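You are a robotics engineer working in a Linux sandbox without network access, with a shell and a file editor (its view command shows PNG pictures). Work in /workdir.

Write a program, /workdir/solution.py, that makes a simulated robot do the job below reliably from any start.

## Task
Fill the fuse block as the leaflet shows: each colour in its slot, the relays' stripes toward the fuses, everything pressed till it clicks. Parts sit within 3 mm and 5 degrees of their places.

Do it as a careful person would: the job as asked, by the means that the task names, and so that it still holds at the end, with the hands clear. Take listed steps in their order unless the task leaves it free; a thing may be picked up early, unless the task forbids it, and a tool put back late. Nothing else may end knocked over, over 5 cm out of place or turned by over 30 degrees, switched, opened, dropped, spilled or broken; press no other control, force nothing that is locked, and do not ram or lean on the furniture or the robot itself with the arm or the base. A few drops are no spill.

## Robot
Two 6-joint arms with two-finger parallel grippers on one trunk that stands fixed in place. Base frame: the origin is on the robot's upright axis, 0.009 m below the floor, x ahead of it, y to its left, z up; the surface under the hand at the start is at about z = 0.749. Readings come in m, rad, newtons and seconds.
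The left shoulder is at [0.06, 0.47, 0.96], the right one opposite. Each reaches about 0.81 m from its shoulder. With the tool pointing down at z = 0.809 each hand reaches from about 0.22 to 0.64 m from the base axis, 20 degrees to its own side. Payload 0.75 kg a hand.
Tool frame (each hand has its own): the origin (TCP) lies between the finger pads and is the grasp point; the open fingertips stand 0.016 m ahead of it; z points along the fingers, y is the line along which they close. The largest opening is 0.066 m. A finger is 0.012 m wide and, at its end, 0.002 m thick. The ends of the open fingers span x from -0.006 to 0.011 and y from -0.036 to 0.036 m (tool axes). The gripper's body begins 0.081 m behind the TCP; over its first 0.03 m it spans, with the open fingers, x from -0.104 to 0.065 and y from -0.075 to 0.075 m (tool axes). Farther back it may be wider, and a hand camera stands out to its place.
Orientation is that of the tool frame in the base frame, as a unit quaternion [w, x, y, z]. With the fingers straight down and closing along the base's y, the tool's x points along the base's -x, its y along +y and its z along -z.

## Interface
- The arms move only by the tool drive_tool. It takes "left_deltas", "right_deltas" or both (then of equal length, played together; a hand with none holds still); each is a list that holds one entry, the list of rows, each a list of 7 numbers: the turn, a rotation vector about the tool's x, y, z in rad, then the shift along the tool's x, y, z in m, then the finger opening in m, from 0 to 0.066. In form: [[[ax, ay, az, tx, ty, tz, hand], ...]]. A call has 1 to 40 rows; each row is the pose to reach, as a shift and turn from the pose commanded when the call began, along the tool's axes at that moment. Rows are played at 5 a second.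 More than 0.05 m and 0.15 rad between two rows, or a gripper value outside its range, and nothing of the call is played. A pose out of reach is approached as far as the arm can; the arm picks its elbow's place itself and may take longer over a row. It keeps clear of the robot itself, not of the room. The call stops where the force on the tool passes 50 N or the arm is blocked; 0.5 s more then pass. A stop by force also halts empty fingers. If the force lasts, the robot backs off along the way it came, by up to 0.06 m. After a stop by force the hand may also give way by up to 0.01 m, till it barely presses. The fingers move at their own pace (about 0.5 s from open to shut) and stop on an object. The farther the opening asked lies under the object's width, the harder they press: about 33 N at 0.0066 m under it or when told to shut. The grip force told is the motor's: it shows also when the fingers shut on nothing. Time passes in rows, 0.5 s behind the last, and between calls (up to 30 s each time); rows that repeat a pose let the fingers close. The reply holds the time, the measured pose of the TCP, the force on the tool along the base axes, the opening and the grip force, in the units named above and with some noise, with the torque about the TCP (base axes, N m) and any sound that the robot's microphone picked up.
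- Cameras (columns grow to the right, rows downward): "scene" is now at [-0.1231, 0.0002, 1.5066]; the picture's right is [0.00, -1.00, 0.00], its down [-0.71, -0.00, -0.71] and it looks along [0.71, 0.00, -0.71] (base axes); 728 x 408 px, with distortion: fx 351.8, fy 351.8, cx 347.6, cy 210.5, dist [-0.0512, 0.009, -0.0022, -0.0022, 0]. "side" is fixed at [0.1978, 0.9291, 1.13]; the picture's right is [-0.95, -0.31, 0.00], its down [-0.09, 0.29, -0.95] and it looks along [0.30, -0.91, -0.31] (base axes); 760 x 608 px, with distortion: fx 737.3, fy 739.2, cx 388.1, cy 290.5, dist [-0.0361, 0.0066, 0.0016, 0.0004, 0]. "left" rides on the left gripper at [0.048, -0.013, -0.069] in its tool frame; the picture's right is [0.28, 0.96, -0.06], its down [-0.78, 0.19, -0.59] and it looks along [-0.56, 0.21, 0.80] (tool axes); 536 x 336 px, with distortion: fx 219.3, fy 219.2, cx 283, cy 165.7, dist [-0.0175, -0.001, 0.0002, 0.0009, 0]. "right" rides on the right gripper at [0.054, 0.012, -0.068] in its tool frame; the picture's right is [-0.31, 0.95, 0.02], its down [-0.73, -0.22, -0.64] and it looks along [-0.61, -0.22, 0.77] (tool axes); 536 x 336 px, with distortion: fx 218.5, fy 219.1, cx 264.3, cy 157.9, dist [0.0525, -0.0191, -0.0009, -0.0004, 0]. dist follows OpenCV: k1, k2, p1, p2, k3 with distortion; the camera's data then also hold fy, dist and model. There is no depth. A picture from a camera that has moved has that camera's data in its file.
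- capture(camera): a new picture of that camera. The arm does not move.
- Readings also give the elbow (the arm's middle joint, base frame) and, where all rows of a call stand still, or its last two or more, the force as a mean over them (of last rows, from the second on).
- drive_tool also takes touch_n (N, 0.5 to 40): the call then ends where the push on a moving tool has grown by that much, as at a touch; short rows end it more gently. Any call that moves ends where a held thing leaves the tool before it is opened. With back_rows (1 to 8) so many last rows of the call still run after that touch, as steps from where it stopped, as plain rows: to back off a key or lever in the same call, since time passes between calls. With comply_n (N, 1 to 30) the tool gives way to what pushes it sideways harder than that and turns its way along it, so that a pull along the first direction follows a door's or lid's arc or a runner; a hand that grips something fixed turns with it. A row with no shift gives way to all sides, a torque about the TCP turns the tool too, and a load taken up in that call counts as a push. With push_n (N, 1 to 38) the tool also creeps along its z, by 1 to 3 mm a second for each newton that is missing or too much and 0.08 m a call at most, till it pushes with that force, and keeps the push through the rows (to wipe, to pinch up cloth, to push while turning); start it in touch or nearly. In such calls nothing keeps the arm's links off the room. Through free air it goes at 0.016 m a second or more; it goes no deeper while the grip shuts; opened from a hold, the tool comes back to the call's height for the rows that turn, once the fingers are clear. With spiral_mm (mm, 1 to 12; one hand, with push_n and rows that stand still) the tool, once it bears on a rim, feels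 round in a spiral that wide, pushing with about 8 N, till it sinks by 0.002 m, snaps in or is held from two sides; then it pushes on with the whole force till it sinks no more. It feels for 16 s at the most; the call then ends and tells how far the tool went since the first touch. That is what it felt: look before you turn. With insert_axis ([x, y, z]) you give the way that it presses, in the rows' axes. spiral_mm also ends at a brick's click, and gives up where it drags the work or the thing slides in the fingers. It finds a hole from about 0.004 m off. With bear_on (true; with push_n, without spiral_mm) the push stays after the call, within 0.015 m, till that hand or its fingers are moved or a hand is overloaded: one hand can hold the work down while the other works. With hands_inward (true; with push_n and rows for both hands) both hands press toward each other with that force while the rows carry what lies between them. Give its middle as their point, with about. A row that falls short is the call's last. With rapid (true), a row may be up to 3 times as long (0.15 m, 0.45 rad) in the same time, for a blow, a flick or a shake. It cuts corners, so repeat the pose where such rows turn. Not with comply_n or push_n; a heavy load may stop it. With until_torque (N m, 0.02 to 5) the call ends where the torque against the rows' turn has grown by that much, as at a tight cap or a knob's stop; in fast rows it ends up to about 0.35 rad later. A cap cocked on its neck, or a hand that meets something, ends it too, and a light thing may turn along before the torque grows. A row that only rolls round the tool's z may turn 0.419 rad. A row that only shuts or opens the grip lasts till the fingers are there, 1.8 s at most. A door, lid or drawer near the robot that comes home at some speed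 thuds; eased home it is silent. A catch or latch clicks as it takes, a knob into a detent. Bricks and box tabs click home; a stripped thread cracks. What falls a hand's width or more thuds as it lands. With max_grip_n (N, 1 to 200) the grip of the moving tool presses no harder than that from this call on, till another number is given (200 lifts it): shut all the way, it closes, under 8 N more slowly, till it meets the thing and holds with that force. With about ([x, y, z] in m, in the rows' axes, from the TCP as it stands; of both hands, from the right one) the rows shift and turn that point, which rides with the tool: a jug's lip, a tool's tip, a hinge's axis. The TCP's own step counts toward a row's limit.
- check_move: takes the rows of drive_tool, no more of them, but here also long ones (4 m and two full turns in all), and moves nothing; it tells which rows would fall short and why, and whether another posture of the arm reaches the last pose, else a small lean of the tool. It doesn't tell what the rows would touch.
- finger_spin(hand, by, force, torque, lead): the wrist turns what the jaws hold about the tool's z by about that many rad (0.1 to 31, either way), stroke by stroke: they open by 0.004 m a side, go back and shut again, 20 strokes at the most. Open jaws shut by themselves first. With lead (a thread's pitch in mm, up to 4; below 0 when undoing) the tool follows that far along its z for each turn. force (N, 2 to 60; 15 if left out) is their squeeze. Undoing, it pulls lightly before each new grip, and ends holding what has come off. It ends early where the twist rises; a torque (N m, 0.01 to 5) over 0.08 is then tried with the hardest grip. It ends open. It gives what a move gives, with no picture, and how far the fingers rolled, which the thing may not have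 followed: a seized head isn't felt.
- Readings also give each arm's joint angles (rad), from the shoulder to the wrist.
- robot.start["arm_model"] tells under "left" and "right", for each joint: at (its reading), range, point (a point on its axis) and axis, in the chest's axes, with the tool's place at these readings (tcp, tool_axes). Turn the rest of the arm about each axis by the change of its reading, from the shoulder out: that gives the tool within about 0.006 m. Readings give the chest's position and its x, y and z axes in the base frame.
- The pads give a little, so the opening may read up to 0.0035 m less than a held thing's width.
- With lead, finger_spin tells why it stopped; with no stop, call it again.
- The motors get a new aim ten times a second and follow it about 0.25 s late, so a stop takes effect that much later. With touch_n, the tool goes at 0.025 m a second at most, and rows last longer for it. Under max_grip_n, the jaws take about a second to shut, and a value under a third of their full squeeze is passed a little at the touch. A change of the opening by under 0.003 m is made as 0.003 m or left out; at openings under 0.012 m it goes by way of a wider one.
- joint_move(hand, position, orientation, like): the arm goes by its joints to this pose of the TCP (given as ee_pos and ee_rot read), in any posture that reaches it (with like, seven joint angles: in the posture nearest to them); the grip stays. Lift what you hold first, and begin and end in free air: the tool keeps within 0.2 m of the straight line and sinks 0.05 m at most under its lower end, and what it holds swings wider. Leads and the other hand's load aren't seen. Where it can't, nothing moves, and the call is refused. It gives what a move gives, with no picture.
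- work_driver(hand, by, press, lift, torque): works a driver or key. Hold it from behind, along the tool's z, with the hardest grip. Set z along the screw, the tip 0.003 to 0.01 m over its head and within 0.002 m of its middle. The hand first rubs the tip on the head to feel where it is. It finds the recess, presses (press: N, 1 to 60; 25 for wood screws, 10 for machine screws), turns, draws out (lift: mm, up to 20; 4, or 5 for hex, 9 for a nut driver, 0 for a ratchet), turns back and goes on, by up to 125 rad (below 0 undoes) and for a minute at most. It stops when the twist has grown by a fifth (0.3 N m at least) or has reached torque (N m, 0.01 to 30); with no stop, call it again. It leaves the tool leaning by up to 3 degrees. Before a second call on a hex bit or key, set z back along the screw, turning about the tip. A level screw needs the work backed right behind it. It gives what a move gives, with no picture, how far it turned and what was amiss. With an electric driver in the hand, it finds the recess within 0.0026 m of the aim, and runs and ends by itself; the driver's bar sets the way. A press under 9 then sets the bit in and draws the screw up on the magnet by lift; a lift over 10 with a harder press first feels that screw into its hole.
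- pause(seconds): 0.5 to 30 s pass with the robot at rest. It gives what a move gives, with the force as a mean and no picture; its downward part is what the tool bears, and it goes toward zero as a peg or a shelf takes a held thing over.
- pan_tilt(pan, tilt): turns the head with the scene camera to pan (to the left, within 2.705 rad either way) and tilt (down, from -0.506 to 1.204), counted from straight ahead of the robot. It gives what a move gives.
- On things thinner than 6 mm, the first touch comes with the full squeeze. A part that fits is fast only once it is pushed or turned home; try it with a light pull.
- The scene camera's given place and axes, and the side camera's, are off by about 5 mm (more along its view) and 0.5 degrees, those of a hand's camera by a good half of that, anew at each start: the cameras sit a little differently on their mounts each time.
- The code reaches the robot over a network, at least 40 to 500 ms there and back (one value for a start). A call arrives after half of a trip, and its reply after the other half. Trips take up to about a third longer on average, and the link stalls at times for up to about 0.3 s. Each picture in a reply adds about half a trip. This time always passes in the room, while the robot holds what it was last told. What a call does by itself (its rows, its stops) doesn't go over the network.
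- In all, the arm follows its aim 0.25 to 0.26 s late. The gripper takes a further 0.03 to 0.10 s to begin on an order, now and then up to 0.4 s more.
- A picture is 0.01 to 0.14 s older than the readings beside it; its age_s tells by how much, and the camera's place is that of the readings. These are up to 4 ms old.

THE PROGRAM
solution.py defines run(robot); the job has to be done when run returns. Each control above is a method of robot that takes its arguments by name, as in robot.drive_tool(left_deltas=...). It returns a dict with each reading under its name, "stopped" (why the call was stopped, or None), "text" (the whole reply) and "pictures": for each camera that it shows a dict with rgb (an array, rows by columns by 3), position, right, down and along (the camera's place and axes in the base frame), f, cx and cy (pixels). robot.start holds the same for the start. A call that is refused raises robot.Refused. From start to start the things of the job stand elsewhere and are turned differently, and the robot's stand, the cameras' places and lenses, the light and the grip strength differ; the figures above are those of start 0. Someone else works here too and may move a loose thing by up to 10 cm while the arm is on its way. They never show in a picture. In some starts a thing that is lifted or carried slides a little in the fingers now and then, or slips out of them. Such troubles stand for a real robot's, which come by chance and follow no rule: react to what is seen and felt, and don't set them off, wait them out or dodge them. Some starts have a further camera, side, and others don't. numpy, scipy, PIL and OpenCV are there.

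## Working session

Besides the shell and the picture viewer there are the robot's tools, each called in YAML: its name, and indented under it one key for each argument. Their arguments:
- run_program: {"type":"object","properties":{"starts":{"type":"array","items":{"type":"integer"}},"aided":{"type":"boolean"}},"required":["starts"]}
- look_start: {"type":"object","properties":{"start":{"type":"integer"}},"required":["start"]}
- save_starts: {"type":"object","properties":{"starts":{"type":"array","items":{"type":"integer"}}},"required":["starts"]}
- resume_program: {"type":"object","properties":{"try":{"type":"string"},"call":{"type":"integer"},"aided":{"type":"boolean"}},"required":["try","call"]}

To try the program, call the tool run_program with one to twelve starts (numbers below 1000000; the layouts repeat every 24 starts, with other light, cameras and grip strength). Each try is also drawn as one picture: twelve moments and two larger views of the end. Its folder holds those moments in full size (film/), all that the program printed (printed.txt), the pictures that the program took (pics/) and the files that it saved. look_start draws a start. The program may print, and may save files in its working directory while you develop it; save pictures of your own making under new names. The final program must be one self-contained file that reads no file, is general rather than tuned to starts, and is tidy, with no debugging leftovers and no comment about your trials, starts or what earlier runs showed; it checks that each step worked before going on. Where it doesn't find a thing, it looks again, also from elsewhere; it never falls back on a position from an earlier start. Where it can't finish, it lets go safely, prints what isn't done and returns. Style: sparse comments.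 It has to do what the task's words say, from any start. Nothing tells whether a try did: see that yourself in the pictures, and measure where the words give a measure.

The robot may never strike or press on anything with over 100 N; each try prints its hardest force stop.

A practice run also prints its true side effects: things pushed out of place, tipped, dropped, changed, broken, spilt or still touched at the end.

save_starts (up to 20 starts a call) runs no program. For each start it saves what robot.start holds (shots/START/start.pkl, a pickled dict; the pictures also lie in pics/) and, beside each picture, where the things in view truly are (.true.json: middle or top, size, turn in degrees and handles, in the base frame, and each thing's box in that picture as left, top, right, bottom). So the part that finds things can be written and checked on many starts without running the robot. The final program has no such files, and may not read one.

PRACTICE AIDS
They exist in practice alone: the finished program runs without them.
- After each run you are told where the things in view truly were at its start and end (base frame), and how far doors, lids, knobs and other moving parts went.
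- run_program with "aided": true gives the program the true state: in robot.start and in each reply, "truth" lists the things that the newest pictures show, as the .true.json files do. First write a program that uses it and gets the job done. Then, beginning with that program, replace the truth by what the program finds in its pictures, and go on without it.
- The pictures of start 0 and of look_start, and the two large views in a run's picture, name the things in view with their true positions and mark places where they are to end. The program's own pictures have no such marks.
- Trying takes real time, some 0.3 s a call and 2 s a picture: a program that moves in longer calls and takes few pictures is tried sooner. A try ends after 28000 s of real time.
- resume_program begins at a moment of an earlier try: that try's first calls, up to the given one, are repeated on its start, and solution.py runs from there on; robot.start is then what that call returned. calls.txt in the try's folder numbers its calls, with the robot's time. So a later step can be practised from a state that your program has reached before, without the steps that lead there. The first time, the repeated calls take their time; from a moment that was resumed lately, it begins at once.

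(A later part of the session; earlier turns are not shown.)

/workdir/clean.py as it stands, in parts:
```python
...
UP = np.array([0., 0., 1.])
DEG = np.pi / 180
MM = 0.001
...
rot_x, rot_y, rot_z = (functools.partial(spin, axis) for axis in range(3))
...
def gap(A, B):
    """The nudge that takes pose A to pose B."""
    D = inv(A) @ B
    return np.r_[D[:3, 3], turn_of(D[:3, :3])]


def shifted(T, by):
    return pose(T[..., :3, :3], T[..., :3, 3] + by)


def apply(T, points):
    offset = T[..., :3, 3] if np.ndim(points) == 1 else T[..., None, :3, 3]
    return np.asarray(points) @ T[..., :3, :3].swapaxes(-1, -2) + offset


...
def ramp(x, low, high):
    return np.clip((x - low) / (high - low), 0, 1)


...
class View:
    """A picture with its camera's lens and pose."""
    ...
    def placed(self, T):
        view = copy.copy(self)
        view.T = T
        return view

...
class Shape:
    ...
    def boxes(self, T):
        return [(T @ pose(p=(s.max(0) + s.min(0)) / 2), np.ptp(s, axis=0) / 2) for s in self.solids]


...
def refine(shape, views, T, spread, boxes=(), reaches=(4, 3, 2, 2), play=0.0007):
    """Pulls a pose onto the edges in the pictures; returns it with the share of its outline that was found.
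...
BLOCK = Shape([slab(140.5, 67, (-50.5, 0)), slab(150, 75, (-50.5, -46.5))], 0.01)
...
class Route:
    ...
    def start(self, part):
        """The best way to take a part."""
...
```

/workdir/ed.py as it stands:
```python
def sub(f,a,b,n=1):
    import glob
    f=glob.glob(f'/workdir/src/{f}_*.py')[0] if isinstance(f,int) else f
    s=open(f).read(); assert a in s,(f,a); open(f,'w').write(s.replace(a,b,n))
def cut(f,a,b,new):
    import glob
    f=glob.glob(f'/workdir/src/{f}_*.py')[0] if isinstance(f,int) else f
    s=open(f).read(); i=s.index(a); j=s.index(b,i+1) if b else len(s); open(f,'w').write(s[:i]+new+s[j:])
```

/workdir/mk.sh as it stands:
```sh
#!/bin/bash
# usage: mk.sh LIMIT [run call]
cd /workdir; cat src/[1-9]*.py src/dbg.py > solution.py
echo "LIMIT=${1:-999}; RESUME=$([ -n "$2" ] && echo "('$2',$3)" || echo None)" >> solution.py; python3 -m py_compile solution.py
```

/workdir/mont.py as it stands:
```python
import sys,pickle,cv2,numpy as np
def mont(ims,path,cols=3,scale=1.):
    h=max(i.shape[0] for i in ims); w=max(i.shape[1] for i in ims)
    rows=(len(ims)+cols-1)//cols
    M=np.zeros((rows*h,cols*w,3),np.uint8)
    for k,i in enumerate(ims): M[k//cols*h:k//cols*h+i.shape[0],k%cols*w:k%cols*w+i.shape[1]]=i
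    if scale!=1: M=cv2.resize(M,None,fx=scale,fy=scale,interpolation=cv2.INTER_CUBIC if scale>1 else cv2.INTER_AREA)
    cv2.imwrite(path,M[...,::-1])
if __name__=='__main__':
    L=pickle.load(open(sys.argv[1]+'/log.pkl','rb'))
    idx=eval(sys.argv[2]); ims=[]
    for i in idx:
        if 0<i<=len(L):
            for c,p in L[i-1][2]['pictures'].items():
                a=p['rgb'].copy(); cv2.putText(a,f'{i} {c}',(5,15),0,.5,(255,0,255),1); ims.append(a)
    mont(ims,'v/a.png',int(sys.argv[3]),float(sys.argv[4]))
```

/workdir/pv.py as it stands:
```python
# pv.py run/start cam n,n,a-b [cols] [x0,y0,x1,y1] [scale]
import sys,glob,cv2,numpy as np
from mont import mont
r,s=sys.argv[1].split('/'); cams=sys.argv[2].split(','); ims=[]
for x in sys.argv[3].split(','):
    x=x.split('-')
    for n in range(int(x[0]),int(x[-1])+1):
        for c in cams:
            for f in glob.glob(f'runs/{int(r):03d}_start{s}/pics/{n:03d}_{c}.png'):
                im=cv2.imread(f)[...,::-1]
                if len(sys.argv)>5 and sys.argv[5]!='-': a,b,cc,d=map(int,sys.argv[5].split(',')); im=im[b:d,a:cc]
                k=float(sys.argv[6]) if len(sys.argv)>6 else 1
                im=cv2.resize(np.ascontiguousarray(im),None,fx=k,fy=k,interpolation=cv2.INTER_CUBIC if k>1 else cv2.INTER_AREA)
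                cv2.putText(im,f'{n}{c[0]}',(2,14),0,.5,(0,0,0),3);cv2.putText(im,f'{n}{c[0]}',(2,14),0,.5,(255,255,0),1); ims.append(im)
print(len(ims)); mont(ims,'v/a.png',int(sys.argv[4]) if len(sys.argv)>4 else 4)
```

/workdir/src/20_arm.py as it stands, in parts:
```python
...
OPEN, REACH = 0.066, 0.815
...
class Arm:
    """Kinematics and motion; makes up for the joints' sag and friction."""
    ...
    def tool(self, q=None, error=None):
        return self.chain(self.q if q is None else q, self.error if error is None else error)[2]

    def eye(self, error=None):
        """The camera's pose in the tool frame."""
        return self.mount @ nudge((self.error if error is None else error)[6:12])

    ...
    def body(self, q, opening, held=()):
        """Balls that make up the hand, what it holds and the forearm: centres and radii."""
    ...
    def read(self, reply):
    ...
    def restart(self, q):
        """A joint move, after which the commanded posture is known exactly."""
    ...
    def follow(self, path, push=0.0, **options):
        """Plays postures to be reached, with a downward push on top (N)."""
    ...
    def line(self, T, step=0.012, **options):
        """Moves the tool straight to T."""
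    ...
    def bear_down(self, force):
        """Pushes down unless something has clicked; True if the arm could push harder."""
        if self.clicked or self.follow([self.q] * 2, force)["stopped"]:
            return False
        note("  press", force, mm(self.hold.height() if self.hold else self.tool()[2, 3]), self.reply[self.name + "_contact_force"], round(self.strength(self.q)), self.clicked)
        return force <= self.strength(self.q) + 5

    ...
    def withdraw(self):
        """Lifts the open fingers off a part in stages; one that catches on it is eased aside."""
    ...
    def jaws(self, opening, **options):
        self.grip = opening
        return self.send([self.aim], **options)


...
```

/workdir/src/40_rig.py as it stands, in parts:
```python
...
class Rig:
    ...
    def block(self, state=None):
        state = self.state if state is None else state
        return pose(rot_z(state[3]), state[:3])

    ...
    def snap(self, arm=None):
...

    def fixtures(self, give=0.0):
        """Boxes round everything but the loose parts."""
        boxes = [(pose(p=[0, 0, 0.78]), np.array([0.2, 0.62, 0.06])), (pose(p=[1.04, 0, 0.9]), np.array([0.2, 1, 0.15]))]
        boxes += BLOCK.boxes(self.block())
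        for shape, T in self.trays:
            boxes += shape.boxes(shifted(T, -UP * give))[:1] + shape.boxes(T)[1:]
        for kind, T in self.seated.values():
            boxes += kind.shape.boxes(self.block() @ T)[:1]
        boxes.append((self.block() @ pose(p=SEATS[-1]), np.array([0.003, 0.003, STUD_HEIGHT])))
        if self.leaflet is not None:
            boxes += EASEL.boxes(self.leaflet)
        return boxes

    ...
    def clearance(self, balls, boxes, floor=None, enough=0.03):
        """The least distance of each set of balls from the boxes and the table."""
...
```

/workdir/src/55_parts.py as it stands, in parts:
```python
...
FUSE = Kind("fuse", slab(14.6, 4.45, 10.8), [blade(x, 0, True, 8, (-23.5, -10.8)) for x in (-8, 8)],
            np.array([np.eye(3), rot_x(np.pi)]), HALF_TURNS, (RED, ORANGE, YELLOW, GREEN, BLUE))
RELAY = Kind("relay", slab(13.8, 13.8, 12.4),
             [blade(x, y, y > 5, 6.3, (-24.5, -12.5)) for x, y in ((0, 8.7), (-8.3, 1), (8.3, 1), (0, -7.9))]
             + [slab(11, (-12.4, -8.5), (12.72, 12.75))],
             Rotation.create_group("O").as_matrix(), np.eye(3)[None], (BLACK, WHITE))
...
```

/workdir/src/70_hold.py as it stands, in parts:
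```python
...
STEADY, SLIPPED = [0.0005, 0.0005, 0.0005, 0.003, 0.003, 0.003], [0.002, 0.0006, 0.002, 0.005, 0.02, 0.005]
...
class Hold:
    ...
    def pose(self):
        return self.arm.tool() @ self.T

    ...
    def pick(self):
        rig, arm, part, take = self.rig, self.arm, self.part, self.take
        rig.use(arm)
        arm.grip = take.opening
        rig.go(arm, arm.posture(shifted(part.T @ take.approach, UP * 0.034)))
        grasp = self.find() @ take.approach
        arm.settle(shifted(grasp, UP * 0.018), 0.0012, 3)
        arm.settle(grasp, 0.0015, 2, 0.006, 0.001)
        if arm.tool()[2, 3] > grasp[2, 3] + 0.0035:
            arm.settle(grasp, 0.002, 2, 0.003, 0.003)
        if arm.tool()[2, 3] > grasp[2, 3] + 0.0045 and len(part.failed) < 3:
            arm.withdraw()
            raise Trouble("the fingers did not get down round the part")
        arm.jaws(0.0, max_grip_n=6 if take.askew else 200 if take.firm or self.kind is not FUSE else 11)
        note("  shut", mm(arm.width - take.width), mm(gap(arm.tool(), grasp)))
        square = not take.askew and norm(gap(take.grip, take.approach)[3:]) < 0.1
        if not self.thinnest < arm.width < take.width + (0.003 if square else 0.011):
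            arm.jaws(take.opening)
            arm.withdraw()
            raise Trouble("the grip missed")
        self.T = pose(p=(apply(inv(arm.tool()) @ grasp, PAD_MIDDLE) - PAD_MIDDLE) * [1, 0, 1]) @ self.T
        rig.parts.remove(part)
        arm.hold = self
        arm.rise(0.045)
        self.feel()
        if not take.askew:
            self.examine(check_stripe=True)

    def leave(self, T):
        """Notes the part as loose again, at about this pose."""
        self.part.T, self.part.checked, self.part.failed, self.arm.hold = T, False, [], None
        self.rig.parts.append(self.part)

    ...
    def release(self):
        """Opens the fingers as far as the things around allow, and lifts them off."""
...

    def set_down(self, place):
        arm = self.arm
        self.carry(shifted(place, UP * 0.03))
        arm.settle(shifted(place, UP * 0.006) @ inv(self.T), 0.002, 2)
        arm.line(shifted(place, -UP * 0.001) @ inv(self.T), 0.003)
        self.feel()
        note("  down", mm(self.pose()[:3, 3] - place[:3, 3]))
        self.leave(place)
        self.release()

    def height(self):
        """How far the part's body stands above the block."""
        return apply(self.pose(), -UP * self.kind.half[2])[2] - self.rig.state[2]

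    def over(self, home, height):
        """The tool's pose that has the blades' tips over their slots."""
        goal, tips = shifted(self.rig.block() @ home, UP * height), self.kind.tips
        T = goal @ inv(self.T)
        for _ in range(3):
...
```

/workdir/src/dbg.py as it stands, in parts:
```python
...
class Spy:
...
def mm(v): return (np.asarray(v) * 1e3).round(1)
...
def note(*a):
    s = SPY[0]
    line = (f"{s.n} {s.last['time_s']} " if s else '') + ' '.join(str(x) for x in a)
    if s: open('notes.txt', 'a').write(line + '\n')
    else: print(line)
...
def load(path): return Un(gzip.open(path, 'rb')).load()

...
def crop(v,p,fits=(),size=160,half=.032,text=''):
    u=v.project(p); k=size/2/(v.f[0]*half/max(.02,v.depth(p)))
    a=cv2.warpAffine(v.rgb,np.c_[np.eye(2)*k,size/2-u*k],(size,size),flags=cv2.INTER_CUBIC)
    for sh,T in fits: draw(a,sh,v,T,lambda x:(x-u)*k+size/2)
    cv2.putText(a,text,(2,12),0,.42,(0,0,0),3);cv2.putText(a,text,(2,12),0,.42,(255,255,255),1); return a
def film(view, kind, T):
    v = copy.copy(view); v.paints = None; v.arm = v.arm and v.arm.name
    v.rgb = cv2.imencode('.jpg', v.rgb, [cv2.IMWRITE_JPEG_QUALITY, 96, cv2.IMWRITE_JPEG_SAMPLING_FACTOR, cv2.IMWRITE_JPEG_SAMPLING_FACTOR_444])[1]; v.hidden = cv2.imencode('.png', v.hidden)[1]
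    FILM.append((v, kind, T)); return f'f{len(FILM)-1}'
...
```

View /workdir/v/a.png

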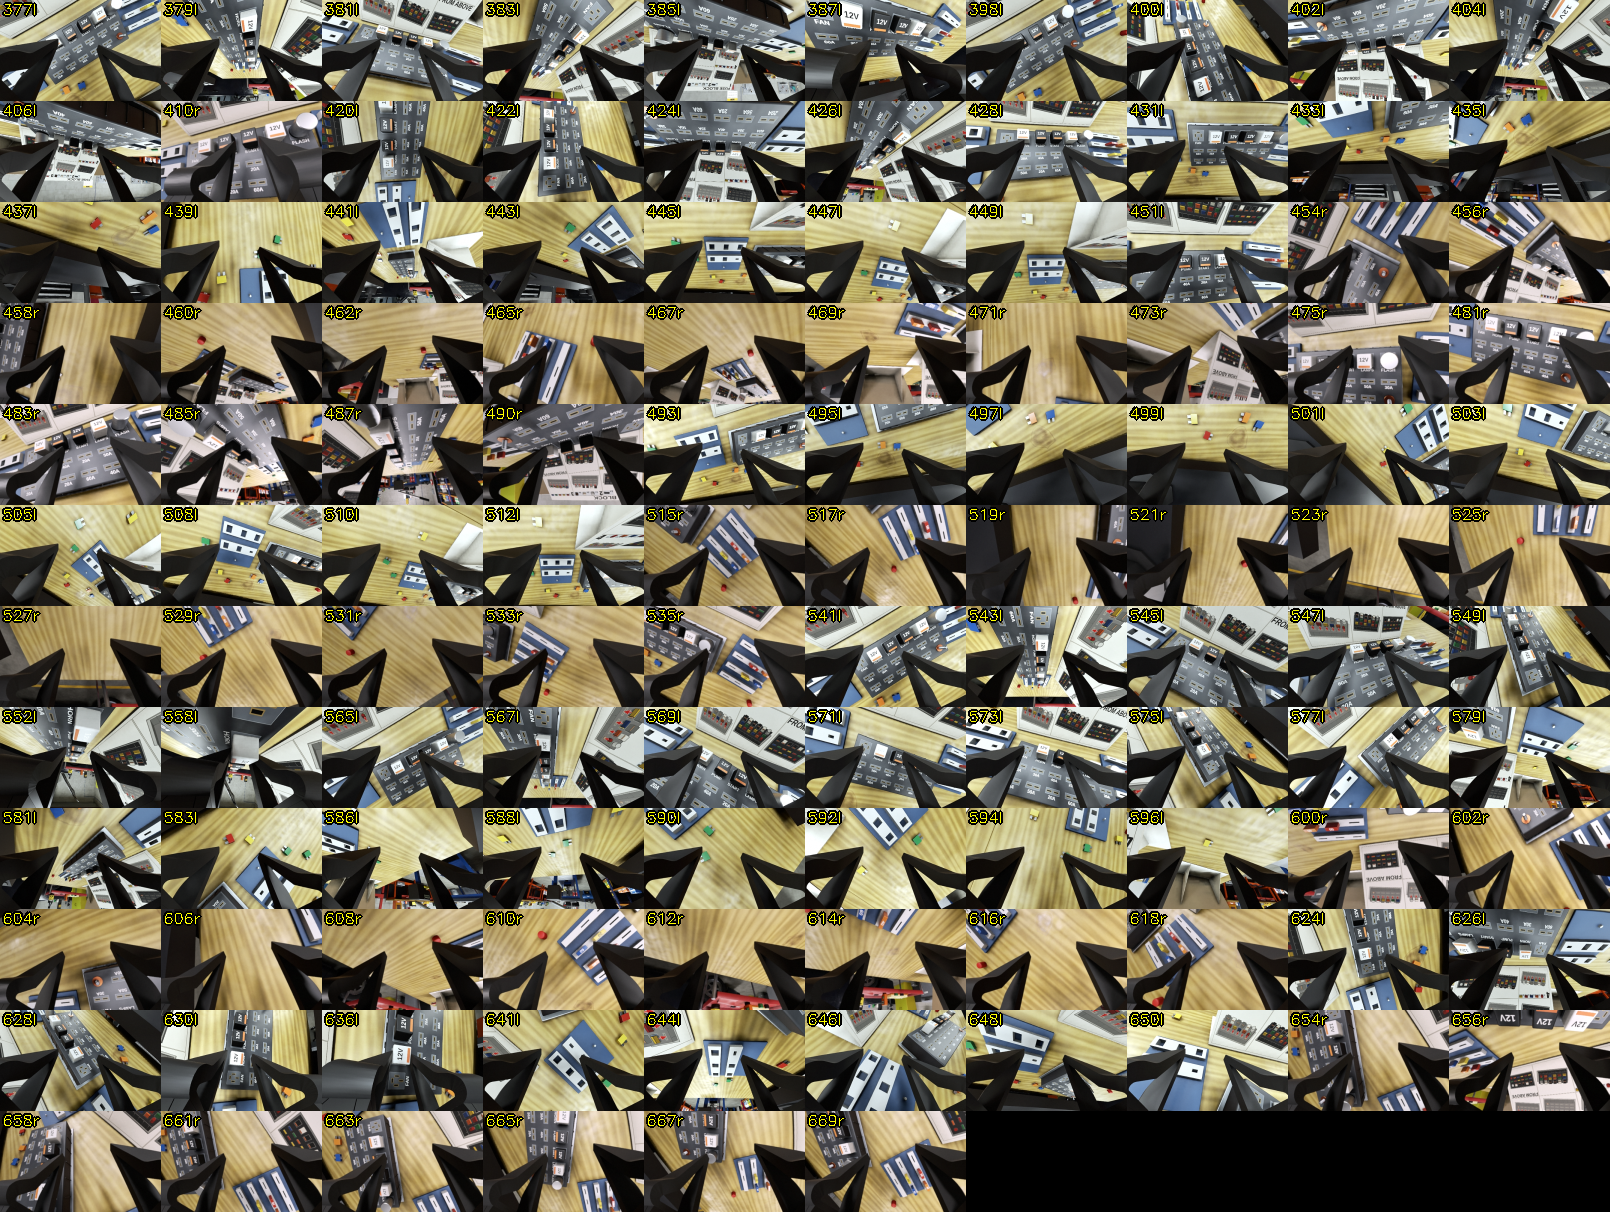

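```bash
cd /workdir && cat > solution.py <<'EOF'
def run(robot):
    print(robot.start["text"])
    for cam in ("right", "scene"):
        r = robot.capture(camera=cam)
        print([t for t in r["truth"] if "relay" in t["name"] and t["centre"][0] < 0.45])
EOF
cat src/55_parts.py
```

```text
# ---------------------------------------------------------------- the loose parts

COLOURS = "red", "orange", "yellow", "green", "blue", "black", "white"  # dev
RED, ORANGE, YELLOW, GREEN, BLUE, BLACK, WHITE, EDGY = range(8)
PART_HUES = np.array([4, 30, 55, 132, 218])
HUES = np.array([(-2, 17), (27, 11), (54, 15), (132, 32), (218, 24)])


def tints(hue):
    """How well hues match each of the bright colours."""
    return ramp(HUES[:, 1] - abs((hue[..., None] - HUES[:, 0] + 180) % 360 - 180), -3, 3).astype(np.float32)


def find_paints(rig, view):
    """Maps of where each colour, or else corners, show that the table, the trays and the block don't account for."""
    table, plate, rail, plain, gaudy = range(5)
    labels = np.zeros(view.size, np.uint8)
    bodies = [(apply(T, solid), rail if i else plate) for shape, T in rig.trays for i, solid in enumerate(shape.solids)]
    bodies += [(apply(rig.block(), BLOCK.solids[1]), rail), (apply(rig.block(), BLOCK.solids[0]), plain)]
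    sheet = apply(rig.leaflet, LEAFLET.points)
    bodies += [(apply(rig.block(), SEATS[-1] + drum(12, (0, 3))), gaudy), (np.r_[sheet, np.minimum(sheet, [9, 9, rig.table])], gaudy),
               (grid((0.1, 0.19), np.linspace(-0.62, 0.62, 30), (rig.table, rig.table + 0.06)), gaudy)]
    bodies += [(apply(rig.block() @ T, kind.shape.solids[0]), gaudy) for kind, T in rig.seated.values()]
    for points, label in bodies:
        view.cover(labels, points, value=label)
    may_be = [cv2.dilate(np.uint8(labels == label), np.ones((5, 5))) for label in range(5)]

    hue, saturation, value = cv2.split(view.hsv)
    small, bare = view.hsv[2::4, 2::4], ((labels == table) & (view.hidden == 0) & (abs(hue - 45) < 35) & (value > 0.5))[2::4, 2::4]
    weight = bare + np.float32(1e-4)
    for _ in range(3):
        wood = cv2.GaussianBlur(small * weight[..., None], (0, 0), 10) / cv2.GaussianBlur(weight, (0, 0), 10)[..., None]
        weight = (bare / (1 + norm((small - wood) / [10, 0.08, 0.4]) ** 4) + 1e-4).astype(np.float32)
    wood_hue, wood_saturation, wood_value = cv2.split(cv2.resize(wood, view.size[::-1]))
    shade = 0.3 * np.clip(1 - value / wood_value, 0, 0.5)
    richer = ramp(saturation - wood_saturation - shade + 0.02 * np.clip(abs(hue - wood_hue) - 8, 0, 40), 0.07, 0.2)
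    paler = ramp(saturation / (wood_saturation + 0.01), 0.7, 0.45)

    paints = np.zeros(view.size + (8,), np.float32)
    paints[..., :5] = tints(hue) * (ramp(saturation * np.minimum(1, 2.5 * value), 0.15, 0.35) * np.where(may_be[table], richer, 1))[..., None]
    paints[..., BLUE] *= np.where(may_be[plate], ramp(saturation, 0.5, 0.62), 1)
    neutral = ramp(saturation, 0.27, 0.17) * np.where(may_be[table], paler, 1) * (1 - may_be[rail])
    neutral *= 1 - may_be[plate] * tints(hue)[..., BLUE] * ramp(saturation, 0.08, 0.16)
    paints[..., BLACK] = np.maximum(ramp(value, 0.42, 0.28) * ramp(saturation * value, 0.2, 0.12), neutral * ramp(value, 1.1, 0.8))
    paints[..., WHITE] = neutral * ramp(value, 0.6, 0.9)
    paints[..., BLACK:] *= 1 - may_be[plain][..., None]
    paints[..., :BLACK] *= 1 - (may_be[plain] * ramp(saturation * value, 0.4, 0.25))[..., None]
    corners = sum(cv2.cornerMinEigenVal(layer, 7) for layer in cv2.split(view.lab))
    corners *= cv2.erode(np.uint8((labels == table) & (view.hidden == 0)), np.ones((15, 15)))
    paints[..., EDGY] = 0.5 * cv2.morphologyEx(ramp(corners, 2.5, 8), cv2.MORPH_CLOSE, np.ones((21, 21)))
    view.paints = np.uint8(255 * paints * (1 - (may_be[gaudy] | view.hidden))[..., None])
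    del view.lab, view.hsv


def spot_paints(rig, views):
    """Places where the views agree on a part-sized patch of one colour: strength, colour, point."""
    step, heights = 0.004, rig.table + np.array([5, 14, 24, 34, 58]) * MM
    votes = []
    for z in heights:
        total, weights = 0, 5
        points = ground_points(z, step)
        for view in views:
            pixels = view.project(points)
            weight = view.shows(pixels) * (view.depth(points) > 0.02) / np.clip(norm(points - view.T[:3, 3]), 0.15, 0.35) ** 2
            weight *= in_sight(points, view.T[:3, 3], BLOCK.boxes(rig.block())[:1] + LEAFLET.boxes(rig.leaflet)[:1])
            total, weights = total + sample(view.paints, pixels) * weight[..., None], weights + weight[..., None]
        share = (total / weights / 255).astype(np.float32)
        votes.append(cv2.GaussianBlur(share, (0, 0), 0.006 / step) - cv2.GaussianBlur(share, (0, 0), 0.03 / step))
    votes = np.array(votes)
    peaks = np.argwhere((votes == ndimage.maximum_filter(votes, (7, 9, 9, 1))) & (votes > 0.15))
    return sorted(((votes[k, v, u, c], c, np.r_[AREA[0] + step * np.array([u, v]), heights[k]]) for k, v, u, c in peaks),
                  key=lambda spot: -spot[0])


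def pale_places(rig):
    """Points over the trays and the block, against which black and white parts hardly show."""
    trays = [apply(T, grid(range(-75, 76, 25), range(-75, 76, 25), [30]) * MM) for shape, T in rig.trays if shape is TRAYS[1]]
    return np.concatenate(trays + [apply(rig.block(), grid(range(-125, 126, 25), range(-50, 51, 25), [15]) * MM)])


class Kind:
    """A sort of part. Its frame lies in the middle of its body, z away from the blades."""

    def __init__(self, name, body, blades, alike, same, colours, round_=False):
        self.name, self.colours, self.round = name, colours, round_
        self.body, self.shape = Shape([body], 0.006 - 0.002 * round_), Shape([body] + blades, 0.0022)
        self.half, self.tips = body.max(0), UP * self.shape.corners[:, 2].min()
        self.travel = -self.tips[2] - self.half[2] if blades else STUD_HEIGHT
        self.alike, self.same = pose(alike), pose(same)
        self.core = grid(*[(-0.62, 0, 0.62) if round_ else (-0.8, -0.3, 0.3, 0.8)] * 3) * self.half

    def lean(self, T):
        """How far it is from lying or standing level."""
        up = T[2, :3]
        return np.arccos(min(1, max(*abs(up), norm(up[:2]) * self.round)))

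    def agree(self, A, B):
        return np.trace((inv(B) @ A @ self.same)[:, :3, :3], 0, 1, 2).max() > 2.91

    def turns(self):
        """All the ways that the body can lie, coarsely; the square ones come first."""
        angles = grid(np.arange(0, 91, 15), np.arange(0, 180, 180 if self.round else 15), np.arange(0, 360, 10))
        tilt, roll, yaw = angles[np.argsort((angles[:, :2] % 90 > 0).sum(1), kind="stable")].T * DEG
        turns = rot_z(yaw) @ rot_x(tilt) @ rot_z(roll)
        keys = (turns * [0, 0, 1] if self.round else turns).reshape(-1, 9)
        new, kept = np.ones(len(turns), bool), []
        while new.any():
            kept.append(turns[new.argmax()])
            new &= (keys @ (kept[-1] @ self.alike[:, :3, :3]).reshape(-1, 9).T).max(1) < (0.99 if self.round else 2.975)
        return np.array(kept)


def blade(x, y, along_x, width, z):
    a, b = (width / 2, 0.4) if along_x else (0.4, width / 2)
    return slab((x - a, x + a), (y - b, y + b), z)


HALF_TURNS = rot_z(np.array([0, np.pi]))
ROLLS = np.concatenate([rot_x(flip) @ rot_z(np.arange(0, 180, 15) * DEG) for flip in (0, np.pi)])
FUSE = Kind("fuse", slab(14.6, 4.45, 10.8), [blade(x, 0, True, 8, (-23.5, -10.8)) for x in (-8, 8)],
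            np.array([np.eye(3), rot_x(np.pi)]), HALF_TURNS, (RED, ORANGE, YELLOW, GREEN, BLUE))
RELAY = Kind("relay", slab(13.8, 13.8, 12.4),
             [blade(x, y, y > 5, 6.3, (-24.5, -12.5)) for x, y in ((0, 8.7), (-8.3, 1), (8.3, 1), (0, -7.9))]
             + [slab(11, (-12.4, -8.5), (12.72, 12.75))],
             Rotation.create_group("O").as_matrix(), np.eye(3)[None], (BLACK, WHITE))
CAN = Kind("can", drum(15, (-15.5, 15.5)), [blade(x, 0, False, 6.3, (-27.5, -15.5)) for x in (-5.9, 5.9)],
           ROLLS, HALF_TURNS, (WHITE,), True)
CAP = Kind("cap", drum(11, (-10, 10)), [], np.eye(3)[None], rot_z(np.arange(0, 360, 15) * DEG), (RED,), True)
KINDS = FUSE, RELAY, CAN, CAP
LEVEL, LOOSE = [0.004] * 3 + [0.004, 0.004, 0.2], [0.004] * 3 + [0.2] * 3
SURE = 0.75
STRIPE = grid(np.linspace(-9, 9, 7), [-10.5], [12.5]) * MM


class Part:
    """A loose part as fitted to some views: its pose, its colour and how well they bear it out."""

    def __init__(self, kind, T, share, views, boxes):
        self.kind, self.T, self.share = kind, T, share
        self.failed, self.checked, self.plain = [], False, True
        top = np.where(abs(T[2, :3]) == abs(T[2, :3]).max(), np.sign(T[2, :3]) * kind.half, kind.core)
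        patches, tops = (self.patches(points, views, boxes) for points in (kind.core, top))
        if kind in (FUSE, CAP):
            tones = np.array([np.median(np.c_[(h + 80) % 360 - 80, s][s >= np.median(s)], 0) for h, s, _ in tops])
            hue, saturation = tones[tones[:, 0].argsort()].T
            weight = ramp(saturation, 0.35, 0.65) + 0.05 * saturation + 1e-6
            weight *= abs(hue - hue[np.searchsorted(weight.cumsum(), weight.sum() / 2)]) < 15
            self.hue = np.average(hue + np.clip(hue, 0, 50) * (saturation - 0.7) / 2, weights=weight)
            misses = abs(self.hue - PART_HUES)
            self.colour = min(kind.colours, key=lambda colour: misses[colour])
            self.plain = np.diff(np.sort(misses))[0] > 10 and weight.sum() > 0.9
            fills = [np.mean(np.maximum(tints(h)[:, self.colour] * ramp(s, 0.3, 0.65), 0.5 * ramp(s, 0.6, 0.7))) for h, s, _ in patches]
            self.fill = max(ramp(max(fills), 0.1, 0.4), ramp(share, 0.6, 0.8) * (self.colour in (ORANGE, YELLOW)))
        else:
            _, saturation, value = np.concatenate(patches, 1)
            shade = (np.percentile(value, 25) + np.percentile(np.concatenate(tops, 1)[2], 25)) / 2
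            self.colour = BLACK if kind is RELAY and shade < 0.95 else WHITE
            self.plain = kind is CAN or abs(shade - 0.95) > 0.15
            self.value = np.array([shade] * 3)  # dev
            self.fill = ramp(np.mean(ramp(saturation * np.minimum(value, 1), 0.3, 0.15)), 0.3, 0.7)
        self.stripe = self.stripe_evidence(views, boxes) if kind is RELAY else 0
        self.score = share + 0.15 * self.stripe + 0.1 * (kind is CAN) * ramp(share, 0.55, 0.7)
        self.worth = self.score - 0.5 * (1 - self.fill)

    def patches(self, points, views, boxes):
        """Hue, saturation and brightness at these points, for each view that shows them."""
        points = apply(self.T, points)
        seen = [(view, view.project(points[in_sight(points, view.T[:3, 3], boxes)])) for view in views]
        patches = [sample(view.hsv, pixels, None, cv2.INTER_NEAREST)[view.shows(pixels)] for view, pixels in seen if len(pixels)]
        return [patch.T for patch in patches if len(patch) > 5] or [np.array([[270], [0.35], [1]])]

    def explains(self, point, colour):
        """Whether a patch of colour at a point may be this part's body, blades or shadow."""
        foreign = colour in (RED, GREEN, BLUE) and colour != self.colour
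        return not foreign and norm(apply(self.T, self.kind.shape.points) - point).min() < 0.014

    def overlaps(self, other):
        points = apply(inv(self.T) @ other.T, other.kind.core)
        low, high = self.kind.shape.corners.min(0), self.kind.half
        return ((points > low) & (points < high)).all(1).mean() > 0.15

    def stripe_evidence(self, views, boxes):
        """From -1, where the views show no stripe at its place, to 1, where they do."""
        total, weights = 0, 0.5
        for view in views:
            points = apply(self.T, np.r_[STRIPE, STRIPE * [1, -1, 1]])
            pixels = view.project(points)
            weight = ramp(unit(view.T[:3, 3] - points[3]) @ self.T[:3, 2], 0.15, 0.5)
            weight *= np.mean(view.shows(pixels) & in_sight(points, view.T[:3, 3], boxes)) ** 2
            on, off = (sample(view.lab, pixels) @ [0, 1, 0.3]).reshape(2, -1)
            total += weight * (2 * ramp(np.percentile(on, 25) - np.percentile(off, 75), 1.5, 10) - 1)
            weights += weight
        return total / weights


def fit_part(rig, kind, views, point, colour=None, reach=0.016, known=None):
    """The likeliest part of a kind near a point, or None."""
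    boxes = rig.fixtures()
    shifts = grid(*[np.arange(-reach, reach + MM, 0.002)] * 3)[::2]
    ball = (point + shifts)[:, None], np.array([kind.half.min()])
    room = rig.clearance(ball, boxes)
    shifts = shifts[(room > -0.006) & (room < 0.014)]
    if not len(shifts):
        return None
    appeal = -norm(shifts) * 5
    for view in views * (colour is not None):
        paint = cv2.GaussianBlur(view.paints[..., colour], (0, 0), 0.006 * view.f[0] / max(view.depth(point), 0.05))
        appeal += sample(paint, view.project(point + shifts)) / 255 / len(views)
    square, starts = abs(kind.turns[:, 2]).max(1) > 0.999, []
    for turns in (kind.turns[square], kind.turns[~square]):
        poses, near = pose(turns, point), shifts[np.argsort(-appeal)[:90000 // len(turns)]]
        scores = np.concatenate([rate(kind.body, views, chunk, near) for chunk in np.array_split(poses, 8)])
        starts.append(shifted(poses, near[scores.argmax(1)])[np.argsort(-scores.max(1))])

    def sunk(T):
        points = apply(T, kind.body.points)
        return 0.2 * ramp(rig.clearance((points, np.zeros(len(points))), boxes), -0.004, -0.008)

    parts, guesses = [], [] if known is None else [known]
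    for spread, starts in ((LEVEL, [*starts[0][:6], *(T for T in guesses if kind.lean(T) < 3 * DEG)]),
                           (LOOSE, [*starts[0][:2], *starts[1][:4], *guesses])):
        bodies = sorted((refine(kind.body, views, T, spread, boxes=boxes) for T in starts), key=lambda body: sunk(body[0]) - body[1])
        tries = np.concatenate([T @ kind.alike for T, _ in bodies[:3 if kind is FUSE else 1]])
        for T in tries[apply(tries, kind.shape.corners)[..., 2].min(1) > rig.table - 0.009] if bodies[0][1] > 0.33 else ():
            T, share = refine(kind.shape, views, T, spread, boxes=boxes, reaches=(3, 2, 2))
            if spread is LOOSE:
                points = apply(T, kind.shape.points)
                propped = rig.clearance((points, np.zeros(len(points))), boxes, 0) < 0.006
                share -= 0.1 - 0.085 * propped * ramp(kind.lean(T), 4 * DEG, 8 * DEG)
            parts.append(Part(kind, T, share - sunk(T), views, boxes))
            parts[-1].score += 0.03 * (known is not None and kind.agree(T, known))
    if not parts:
        return None
    best = max(parts, key=lambda part: part.score)
    rivals = [part.score for part in parts if not kind.agree(part.T, best.T)]
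    best.margin = best.score - max(rivals, default=0)
    return best


def views_of(rig, views, point, count):
    """A few of the views that show a point well, from sides that differ, cut down to its surroundings."""
    ring = point + grid((-0.016, 0, 0.016), (-0.016, 0, 0.016), [0.004])
    boxes = rig.fixtures()
    places = np.array([view.T[:3, 3] for view in views])
    worth = np.array([np.mean(view.shows(view.project(ring)) & (view.depth(ring) > 0.03)) for view in views]) ** 3
    worth *= in_sight(ring, places[:, None], boxes).mean(1) * [view.f[0] for view in views] / norm(places - point)
    chosen = []
    while len(chosen) < count and worth.max() > 100:
        i = worth.argmax()
        chosen.append(views[i].around(point))
        worth *= ramp(norm(unit(places - point) - unit(places[i] - point)), 0.01, 0.4) ** 0.5
    return chosen


def find_parts(rig, views, spots, wanted):
    """The known parts and those that the views bear out at these spots, none overlapping a better one."""
    parts, tried = list(rig.parts), []
    for strength, colour, point in spots:
        for kind in KINDS:
            sure = [part for part in parts if part.worth > SURE]
            if (colour not in (*kind.colours, EDGY) or sum(part.kind is kind for part in sure) >= wanted[kind]
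                    or any(part.explains(point, colour) for part in sure)
                    or any(other is kind and norm(place - point) < 0.008 for other, place in tried)):
                continue
            tried.append((kind, point))
            shown = views_of(rig, views, point, 4)
            new = fit_part(rig, kind, shown, point, colour if strength and colour != EDGY else None) if len(shown) > 1 else None
            if new and new.worth > (0.68 if new.T[2, 3] > rig.state[2] or abs(new.T[1, 3]) > 0.6 else 0.5):
                rivals = [part for part in parts if part.overlaps(new) or new.overlaps(part)]
                if all(new.worth > part.worth for part in rivals):
                    parts = [part for part in parts if part not in rivals] + [new]
    return sorted(parts, key=lambda part: -part.worth)
```

resume_program:
  try: "runs/046_start1001"
  call: 314
  aided: true

```text
start 1001: the program ran to its end; ended at 581 s after 2 calls; force stops 0; side effects: pdc relay is still touched; picture: runs/047_start1001/film.png
truly, at the start (base frame, m): fuse block middle [0.501, 0.01, 0.772], turned -82.0 degrees; cube relay middle [0.689, -0.32, 0.752], turned 163.0 degrees; cube relay middle [0.471, 0.335, 0.766], turned -83.0 degrees; cube relay middle [0.478, 0.28, 0.766], turned -83.0 degrees; cube relay middle [0.397, -0.121, 0.752], turned -11.0 degrees; cube relay middle [0.571, -0.352, 0.752], turned 3.0 degrees; flasher can middle [0.407, -0.216, 0.753], turned 77.0 degrees; blade fuse middle [0.338, 0.07, 0.742], turned 84.0 degrees; blade fuse middle [0.522, 0.476, 0.742], turned -100.0 degrees; blade fuse middle [0.356, 0.137, 0.742], turned -1.0 degrees; blade fuse middle [0.684, 0.38, 0.742], turned 5.0 degrees; blade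 fuse middle [0.277, 0.256, 0.742], turned 166.0 degrees; blade fuse middle [0.446, 0.412, 0.742], turned 98.0 degrees; blade fuse middle [0.525, -0.251, 0.765], turned -89.0 degrees; blade fuse middle [0.569, -0.25, 0.765], turned -89.0 degrees; blade fuse middle [0.323, 0.322, 0.742], turned 11.0 degrees
truly, at the end (base frame, m): fuse block middle [0.501, 0.01, 0.772], turned -82.0 degrees; cube relay middle [0.346, -0.017, 0.795], turned -60.0 degrees; cube relay middle [0.532, 0.082, 0.795], turned -83.0 degrees; cube relay middle [0.537, 0.038, 0.796], turned -81.0 degrees; cube relay middle [0.544, -0.007, 0.795], turned -82.0 degrees; cube relay middle [0.55, -0.052, 0.795], turned -82.0 degrees; flasher can middle [0.556, -0.096, 0.798], turned -82.0 degrees; blade fuse middle [0.338, 0.07, 0.742], turned 84.0 degrees; blade fuse middle [0.522, 0.476, 0.742], turned -100.0 degrees; blade fuse middle [0.356, 0.137, 0.742], turned -1.0 degrees; blade fuse middle [0.684, 0.38, 0.742], turned 5.0 degrees; blade fuse middle [0.277, 0.256, 0.742], turned 166.0 degrees; blade fuse middle [0.446, 0.412, 0.742], turned 98.0 degrees; blade fuse middle [0.525, -0.251, 0.765], turned -89.0 degrees; blade fuse middle [0.569, -0.25, 0.765], turned -89.0 degrees; blade fuse middle [0.323, 0.322, 0.742], turned 11.0 degrees
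time_s: 580.8
left_ee_pos: [0.3584, 0.5784, 1.0951]
left_ee_rot: [-0.1, 0.947, -0.275, 0.132]
left_contact_force: [2.7, 1.4, 0.7]
left_wrist_torque: [0.0, -0.08, -0.04]
left_gripper_width: 0.0398
left_finger_force: 0.1
left_joint angles: [-0.344, -0.351, 0.0, 1.848, -0.007, 1.311, 2.232]
left_elbow: [0.0162, 0.454, 1.2619]
right_ee_pos: [0.3605, -0.0221, 0.8109]
right_ee_rot: [-0.183, 0.79, -0.477, -0.34]
right_contact_force: [4.6, 3.6, -4.7]
right_wrist_torque: [0.12, -0.08, -0.04]
right_gripper_width: 0.0485
right_finger_force: 0.1
right_joint angles: [0.717, 0.785, 0.0, 1.426, 0.963, 1.019, -1.908]
right_elbow: [0.251, -0.3029, 1.1299]
right joints allow a turn about the tool's z of: [4.887, -1.047]
chest position: [-0.0001, 0.0001, 0.9599]
chest axes: [[1.0, 0.0, 0.0], [0.0, 1.0, 0.0], [0.0, 0.0, 1.0]]
head pan, tilt: [0.002, 0.899]
[{'name': 'cube relay', 'centre': [0.346, -0.017, 0.795], 'size': [0.028, 0.028, 0.037], 'yaw': -60.0, 'tilt': 91, 'foot_top_z': [0.78, 0.809]}]
[{'name': 'cube relay', 'centre': [0.346, -0.017, 0.795], 'size': [0.028, 0.028, 0.037], 'yaw': -60.0, 'tilt': 91, 'foot_top_z': [0.78, 0.809]}]
```

```bash
cd /workdir && ./mk.sh 80; ls runs/047_start1001/pics; python3 pv.py 47/1001 right,scene 1-400 2 120,60,440,300 2.4
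```

```text
354_right.json
354_right.png
355_scene.json
355_scene.png
2
```

View /workdir/v/a.png

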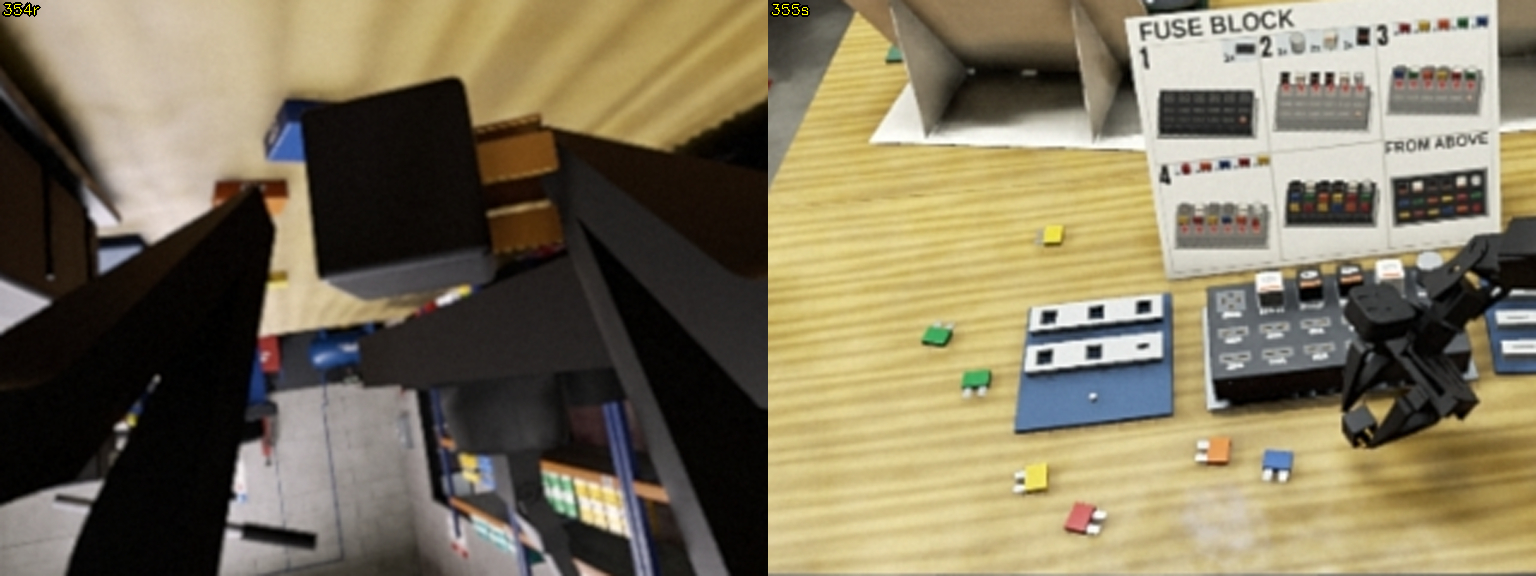

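```bash
cd /workdir && cat src/[1-9]*.py src/dbg.py > solution.py && cat >> solution.py <<'EOF'
def run(robot):
    def tell(s):
        r = robot.capture(camera="right"); print(s, r["right_ee_pos"], r["right_contact_force"], [(t['centre'], t['tilt']) for t in r["truth"] if "relay" in t["name"] and t["centre"][0] < 0.45]); return r
    st = dict(robot.start); st["pictures"] = tell("start")["pictures"]
    st.setdefault("arm_model", pickle.load(open('/workdir/shots/0/start.pkl', 'rb'))["arm_model"])
    robot = Spy(robot); robot.start = st
    arm = Arm(robot, "right"); arm.partner = arm; arm.grip = 0.0488
    T = arm.tool(); arm.restart(arm.q); tell("restart")
    down = shifted(T, -UP * 0.044)
    arm.line(down); tell("down")
    arm.bear_down(10); tell("push")
    arm.jaws(OPEN); tell("open")
    arm.withdraw(); tell("up")
EOF
```

```text
(no output)
```

resume_program:
  try: "runs/046_start1001"
  call: 314
  aided: true

```text
start 1001: the program crashed; ended at 581 s after 1 calls; force stops 0; side effects: pdc relay is still touched; picture: runs/048_start1001/film.png
truly, at the start (base frame, m): fuse block middle [0.501, 0.01, 0.772], turned -82.0 degrees; cube relay middle [0.689, -0.32, 0.752], turned 163.0 degrees; cube relay middle [0.471, 0.335, 0.766], turned -83.0 degrees; cube relay middle [0.478, 0.28, 0.766], turned -83.0 degrees; cube relay middle [0.397, -0.121, 0.752], turned -11.0 degrees; cube relay middle [0.571, -0.352, 0.752], turned 3.0 degrees; flasher can middle [0.407, -0.216, 0.753], turned 77.0 degrees; blade fuse middle [0.338, 0.07, 0.742], turned 84.0 degrees; blade fuse middle [0.522, 0.476, 0.742], turned -100.0 degrees; blade fuse middle [0.356, 0.137, 0.742], turned -1.0 degrees; blade fuse middle [0.684, 0.38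, 0.742], turned 5.0 degrees; blade fuse middle [0.277, 0.256, 0.742], turned 166.0 degrees; blade fuse middle [0.446, 0.412, 0.742], turned 98.0 degrees; blade fuse middle [0.525, -0.251, 0.765], turned -89.0 degrees; blade fuse middle [0.569, -0.25, 0.765], turned -89.0 degrees; blade fuse middle [0.323, 0.322, 0.742], turned 11.0 degrees
truly, at the end (base frame, m): fuse block middle [0.501, 0.01, 0.772], turned -82.0 degrees; cube relay middle [0.346, -0.017, 0.795], turned -60.0 degrees; cube relay middle [0.532, 0.082, 0.795], turned -83.0 degrees; cube relay middle [0.537, 0.038, 0.796], turned -81.0 degrees; cube relay middle [0.544, -0.007, 0.795], turned -82.0 degrees; cube relay middle [0.55, -0.052, 0.795], turned -82.0 degrees; flasher can middle [0.556, -0.096, 0.798], turned -82.0 degrees; blade fuse middle [0.338, 0.07, 0.742], turned 84.0 degrees; blade fuse middle [0.522, 0.476, 0.742], turned -100.0 degrees; blade fuse middle [0.356, 0.137, 0.742], turned -1.0 degrees; blade fuse middle [0.684, 0.38, 0.742], turned 5.0 degrees; blade fuse middle [0.277, 0.256, 0.742], turned 166.0 degrees; blade fuse middle [0.446, 0.412, 0.742], turned 98.0 degrees; blade fuse middle [0.525, -0.251, 0.765], turned -89.0 degrees; blade fuse middle [0.569, -0.25, 0.765], turned -89.0 degrees; blade fuse middle [0.323, 0.322, 0.742], turned 11.0 degrees
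Traceback (most recent call last):
  File "solution.py", line 2333, in run
    st = dict(robot.start); st["pictures"] = tell("start")["pictures"]
                                             ~~~~^^^^^^^^^
  File "solution.py", line 2332, in tell
    r = robot.capture(camera="right"); print(s, r["right_ee_pos"], r["right_contact_force"], [(t['centre'], t['tilt']) for t in r["truth"] if "relay" in t["name"] and t["centre"][0] < 0.45]); return r
                                                ~^^^^^^^^^^^^^^^^
KeyError: 'right_ee_pos'
```

```bash
cd /workdir && sed -i 's/print(s, r\["right_ee_pos"\], r\["right_contact_force"\], /print(s, /' solution.py
```

```text
(no output)
```

resume_program:
  try: "runs/046_start1001"
  call: 314
  aided: true

```text
start 1001: the program ran to its end; ended at 591 s after 12 calls; force stops 0; side effects: none; picture: runs/049_start1001/film.png
truly, at the start (base frame, m): fuse block middle [0.501, 0.01, 0.772], turned -82.0 degrees; cube relay middle [0.689, -0.32, 0.752], turned 163.0 degrees; cube relay middle [0.471, 0.335, 0.766], turned -83.0 degrees; cube relay middle [0.478, 0.28, 0.766], turned -83.0 degrees; cube relay middle [0.397, -0.121, 0.752], turned -11.0 degrees; cube relay middle [0.571, -0.352, 0.752], turned 3.0 degrees; flasher can middle [0.407, -0.216, 0.753], turned 77.0 degrees; blade fuse middle [0.338, 0.07, 0.742], turned 84.0 degrees; blade fuse middle [0.522, 0.476, 0.742], turned -100.0 degrees; blade fuse middle [0.356, 0.137, 0.742], turned -1.0 degrees; blade fuse middle [0.684, 0.38, 0.742], turned 5.0 degrees; blade fuse middle [0.277, 0.256, 0.742], turned 166.0 degrees; blade fuse middle [0.446, 0.412, 0.742], turned 98.0 degrees; blade fuse middle [0.525, -0.251, 0.765],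 turned -89.0 degrees; blade fuse middle [0.569, -0.25, 0.765], turned -89.0 degrees; blade fuse middle [0.323, 0.322, 0.742], turned 11.0 degrees
truly, at the end (base frame, m): fuse block middle [0.501, 0.01, 0.772], turned -82.0 degrees; cube relay middle [0.345, -0.014, 0.752], turned -50.0 degrees; cube relay middle [0.532, 0.082, 0.795], turned -83.0 degrees; cube relay middle [0.537, 0.038, 0.796], turned -81.0 degrees; cube relay middle [0.544, -0.007, 0.795], turned -82.0 degrees; cube relay middle [0.55, -0.052, 0.795], turned -82.0 degrees; flasher can middle [0.556, -0.096, 0.798], turned -82.0 degrees; blade fuse middle [0.338, 0.07, 0.742], turned 84.0 degrees; blade fuse middle [0.522, 0.476, 0.742], turned -100.0 degrees; blade fuse middle [0.356, 0.137, 0.742], turned -1.0 degrees; blade fuse middle [0.684, 0.38, 0.742], turned 5.0 degrees; blade fuse middle [0.277, 0.256, 0.742], turned 166.0 degrees; blade fuse middle [0.446, 0.412, 0.742], turned 98.0 degrees; blade fuse middle [0.525, -0.251, 0.765], turned -89.0 degrees; blade fuse middle [0.569, -0.25, 0.765], turned -89.0 degrees; blade fuse middle [0.323, 0.322, 0.742], turned 11.0 degrees
start [([0.346, -0.017, 0.795], 91)]
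restart [([0.346, -0.017, 0.795], 91)]
down [([0.346, -0.017, 0.752], 90)]
push [([0.345, -0.014, 0.752], 90)]
open [([0.345, -0.014, 0.752], 90)]
up [([0.345, -0.014, 0.752], 90)]
```

```bash
cd /workdir && cat > e1.py <<'EOF'
from ed import *
sub(70,"200 if take.firm or self.kind is not FUSE else 11","200 if take.firm else 11")
sub(70,"""        self.leave(place)
        self.release()
""","""        self.leave(place)
        down = arm.tool()
        self.release()
        for force in (10, 18):
            if self.take.firm or not self.clings():
                break
            arm.line(down)
            arm.follow([arm.q] * 2, force)
            arm.jaws(OPEN)
            arm.withdraw()
""")
sub(70,"    def set_down(self, place):",'''    def clings(self):
        """Whether the part has come up with the open hand, its blades caught in a pad."""
        view = self.rig.snap(self.arm).placed(self.arm.eye())
        T = shifted(self.T, [0, -np.sign(self.T[1, 2]) * (self.arm.width - self.take.width) / 2, 0])
        share = refine(self.kind.shape, [view], T, SLIPPED, reaches=(7, 5, 3, 2), play=0.0005)[1]
        note("  clings", round(share, 2), film(view, self.kind, T))
        return share > 0.45

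    def set_down(self, place):''')
sub(40,"""        for kind, T in self.seated.values():
            boxes += kind.shape.boxes(self.block() @ T)[:1]
""","")
sub(40,"        boxes += BLOCK.boxes(self.block())\n","        boxes += BLOCK.boxes(self.block()) + self.filled()\n")
sub(40,"    def fixtures(self","""    def filled(self):
        \"\"\"Boxes round the seated parts.\"\"\"
        return [kind.body.boxes(self.block() @ T)[0] for kind, T in self.seated.values()]

    def fixtures(self""")
sub(55,"""        points = apply(T, kind.body.points)
        return 0.2 * ramp(""","""        points, taken = apply(T, kind.body.points), rig.clearance((T[None, :3, 3], np.zeros(1)), rig.filled(), 0) < 0.001
        return taken + 0.2 * ramp(""")
EOF
python3 e1.py; cat > t77.py <<'EOF'
exec(open('lib.py').read())
def pic(f):
    d=json.load(open(f+'.json')); d['rgb']=np.ascontiguousarray(cv2.imread(f+'.png')[...,::-1]); return View(d)
d='runs/046_start1001/pics/'
v0=pic(d+'346_right'); v1=pic('runs/047_start1001/pics/354_right')
tool=pose(Rotation.from_quat([0.79,-0.477,-0.34,-0.183]).as_matrix(),[0.3605,-0.0221,0.8109]); eye=inv(tool)@v1.given
best=max((refine(RELAY.shape,[v0.placed(eye)],pose(rot_y(a*DEG)@rot_x(np.pi/2)@rot_z(r*np.pi/2),[x*MM,0,z*MM]),[.002]*3+[.05]*3,reaches=(9,5,3,2)) for a in (-20,0,20) for r in range(4) for x in(-3,0,3) for z in (7,10)),key=lambda r:r[1])
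T=best[0]; print(best[1],mm(T[:3,3]))
ims=[crop(v0.placed(eye),T[:3,3],[(RELAY.shape,T)],300,.04)]
for f,w in [('runs/047_start1001/pics/354_right',.0485)]+[(sorted(glob.glob('runs/049_start1001/pics/*.png'))[-1][:-4],.066)]:
    v=pic(f).placed(eye); U=shifted(T,[0,-np.sign(T[1,2])*(w-.0369)/2,0]); V,s=refine(RELAY.shape,[v],U,SLIPPED,reaches=(7,5,3,2),play=.0005); print(s,mm(gap(U,V))); ims.append(crop(v,U[:3,3],[(RELAY.shape,U)],300,.04))
for s in (1004,1005,1006):
    P=sorted((int(os.path.basename(f).split('_')[0]),f[:-5]) for f in glob.glob(f'runs/046_start{s}/pics/*.json') if 'scene' not in f and 'side' not in f)
    for (a,f),(b,g),(c,h) in zip(P,P[1:],P[2:]):
        pf,pg=(np.array(json.load(open(x+'.json'))['along']) for x in (f,g))
        k=P.index((a,f))
        if b-a>7 and a-P[k-1][0]<=3 and P[k-1][0]-P[k-2][0]<=3 and P[k-2][0]-P[k-3][0]<=3 and pf@pg<.995: v=pic(f); im=cv2.resize(v.rgb[40:300,140:400],(300,300)); cv2.putText(im,f'{s}:{a}',(2,14),0,.5,(255,0,255),1); ims.append(im)
mont(ims,'v/a.png',5)
EOF
python3 t77.py
```

```text
0.3449590600133916 [-2.4 -2.9  9.3]
0.3761192375630062 [ 1.2 -0.1  0.5  1.1 -6.4  1.6]
0.1924632152397692 [  1.4  -0.4   0.3   3.9  -5.4 -10.9]
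```

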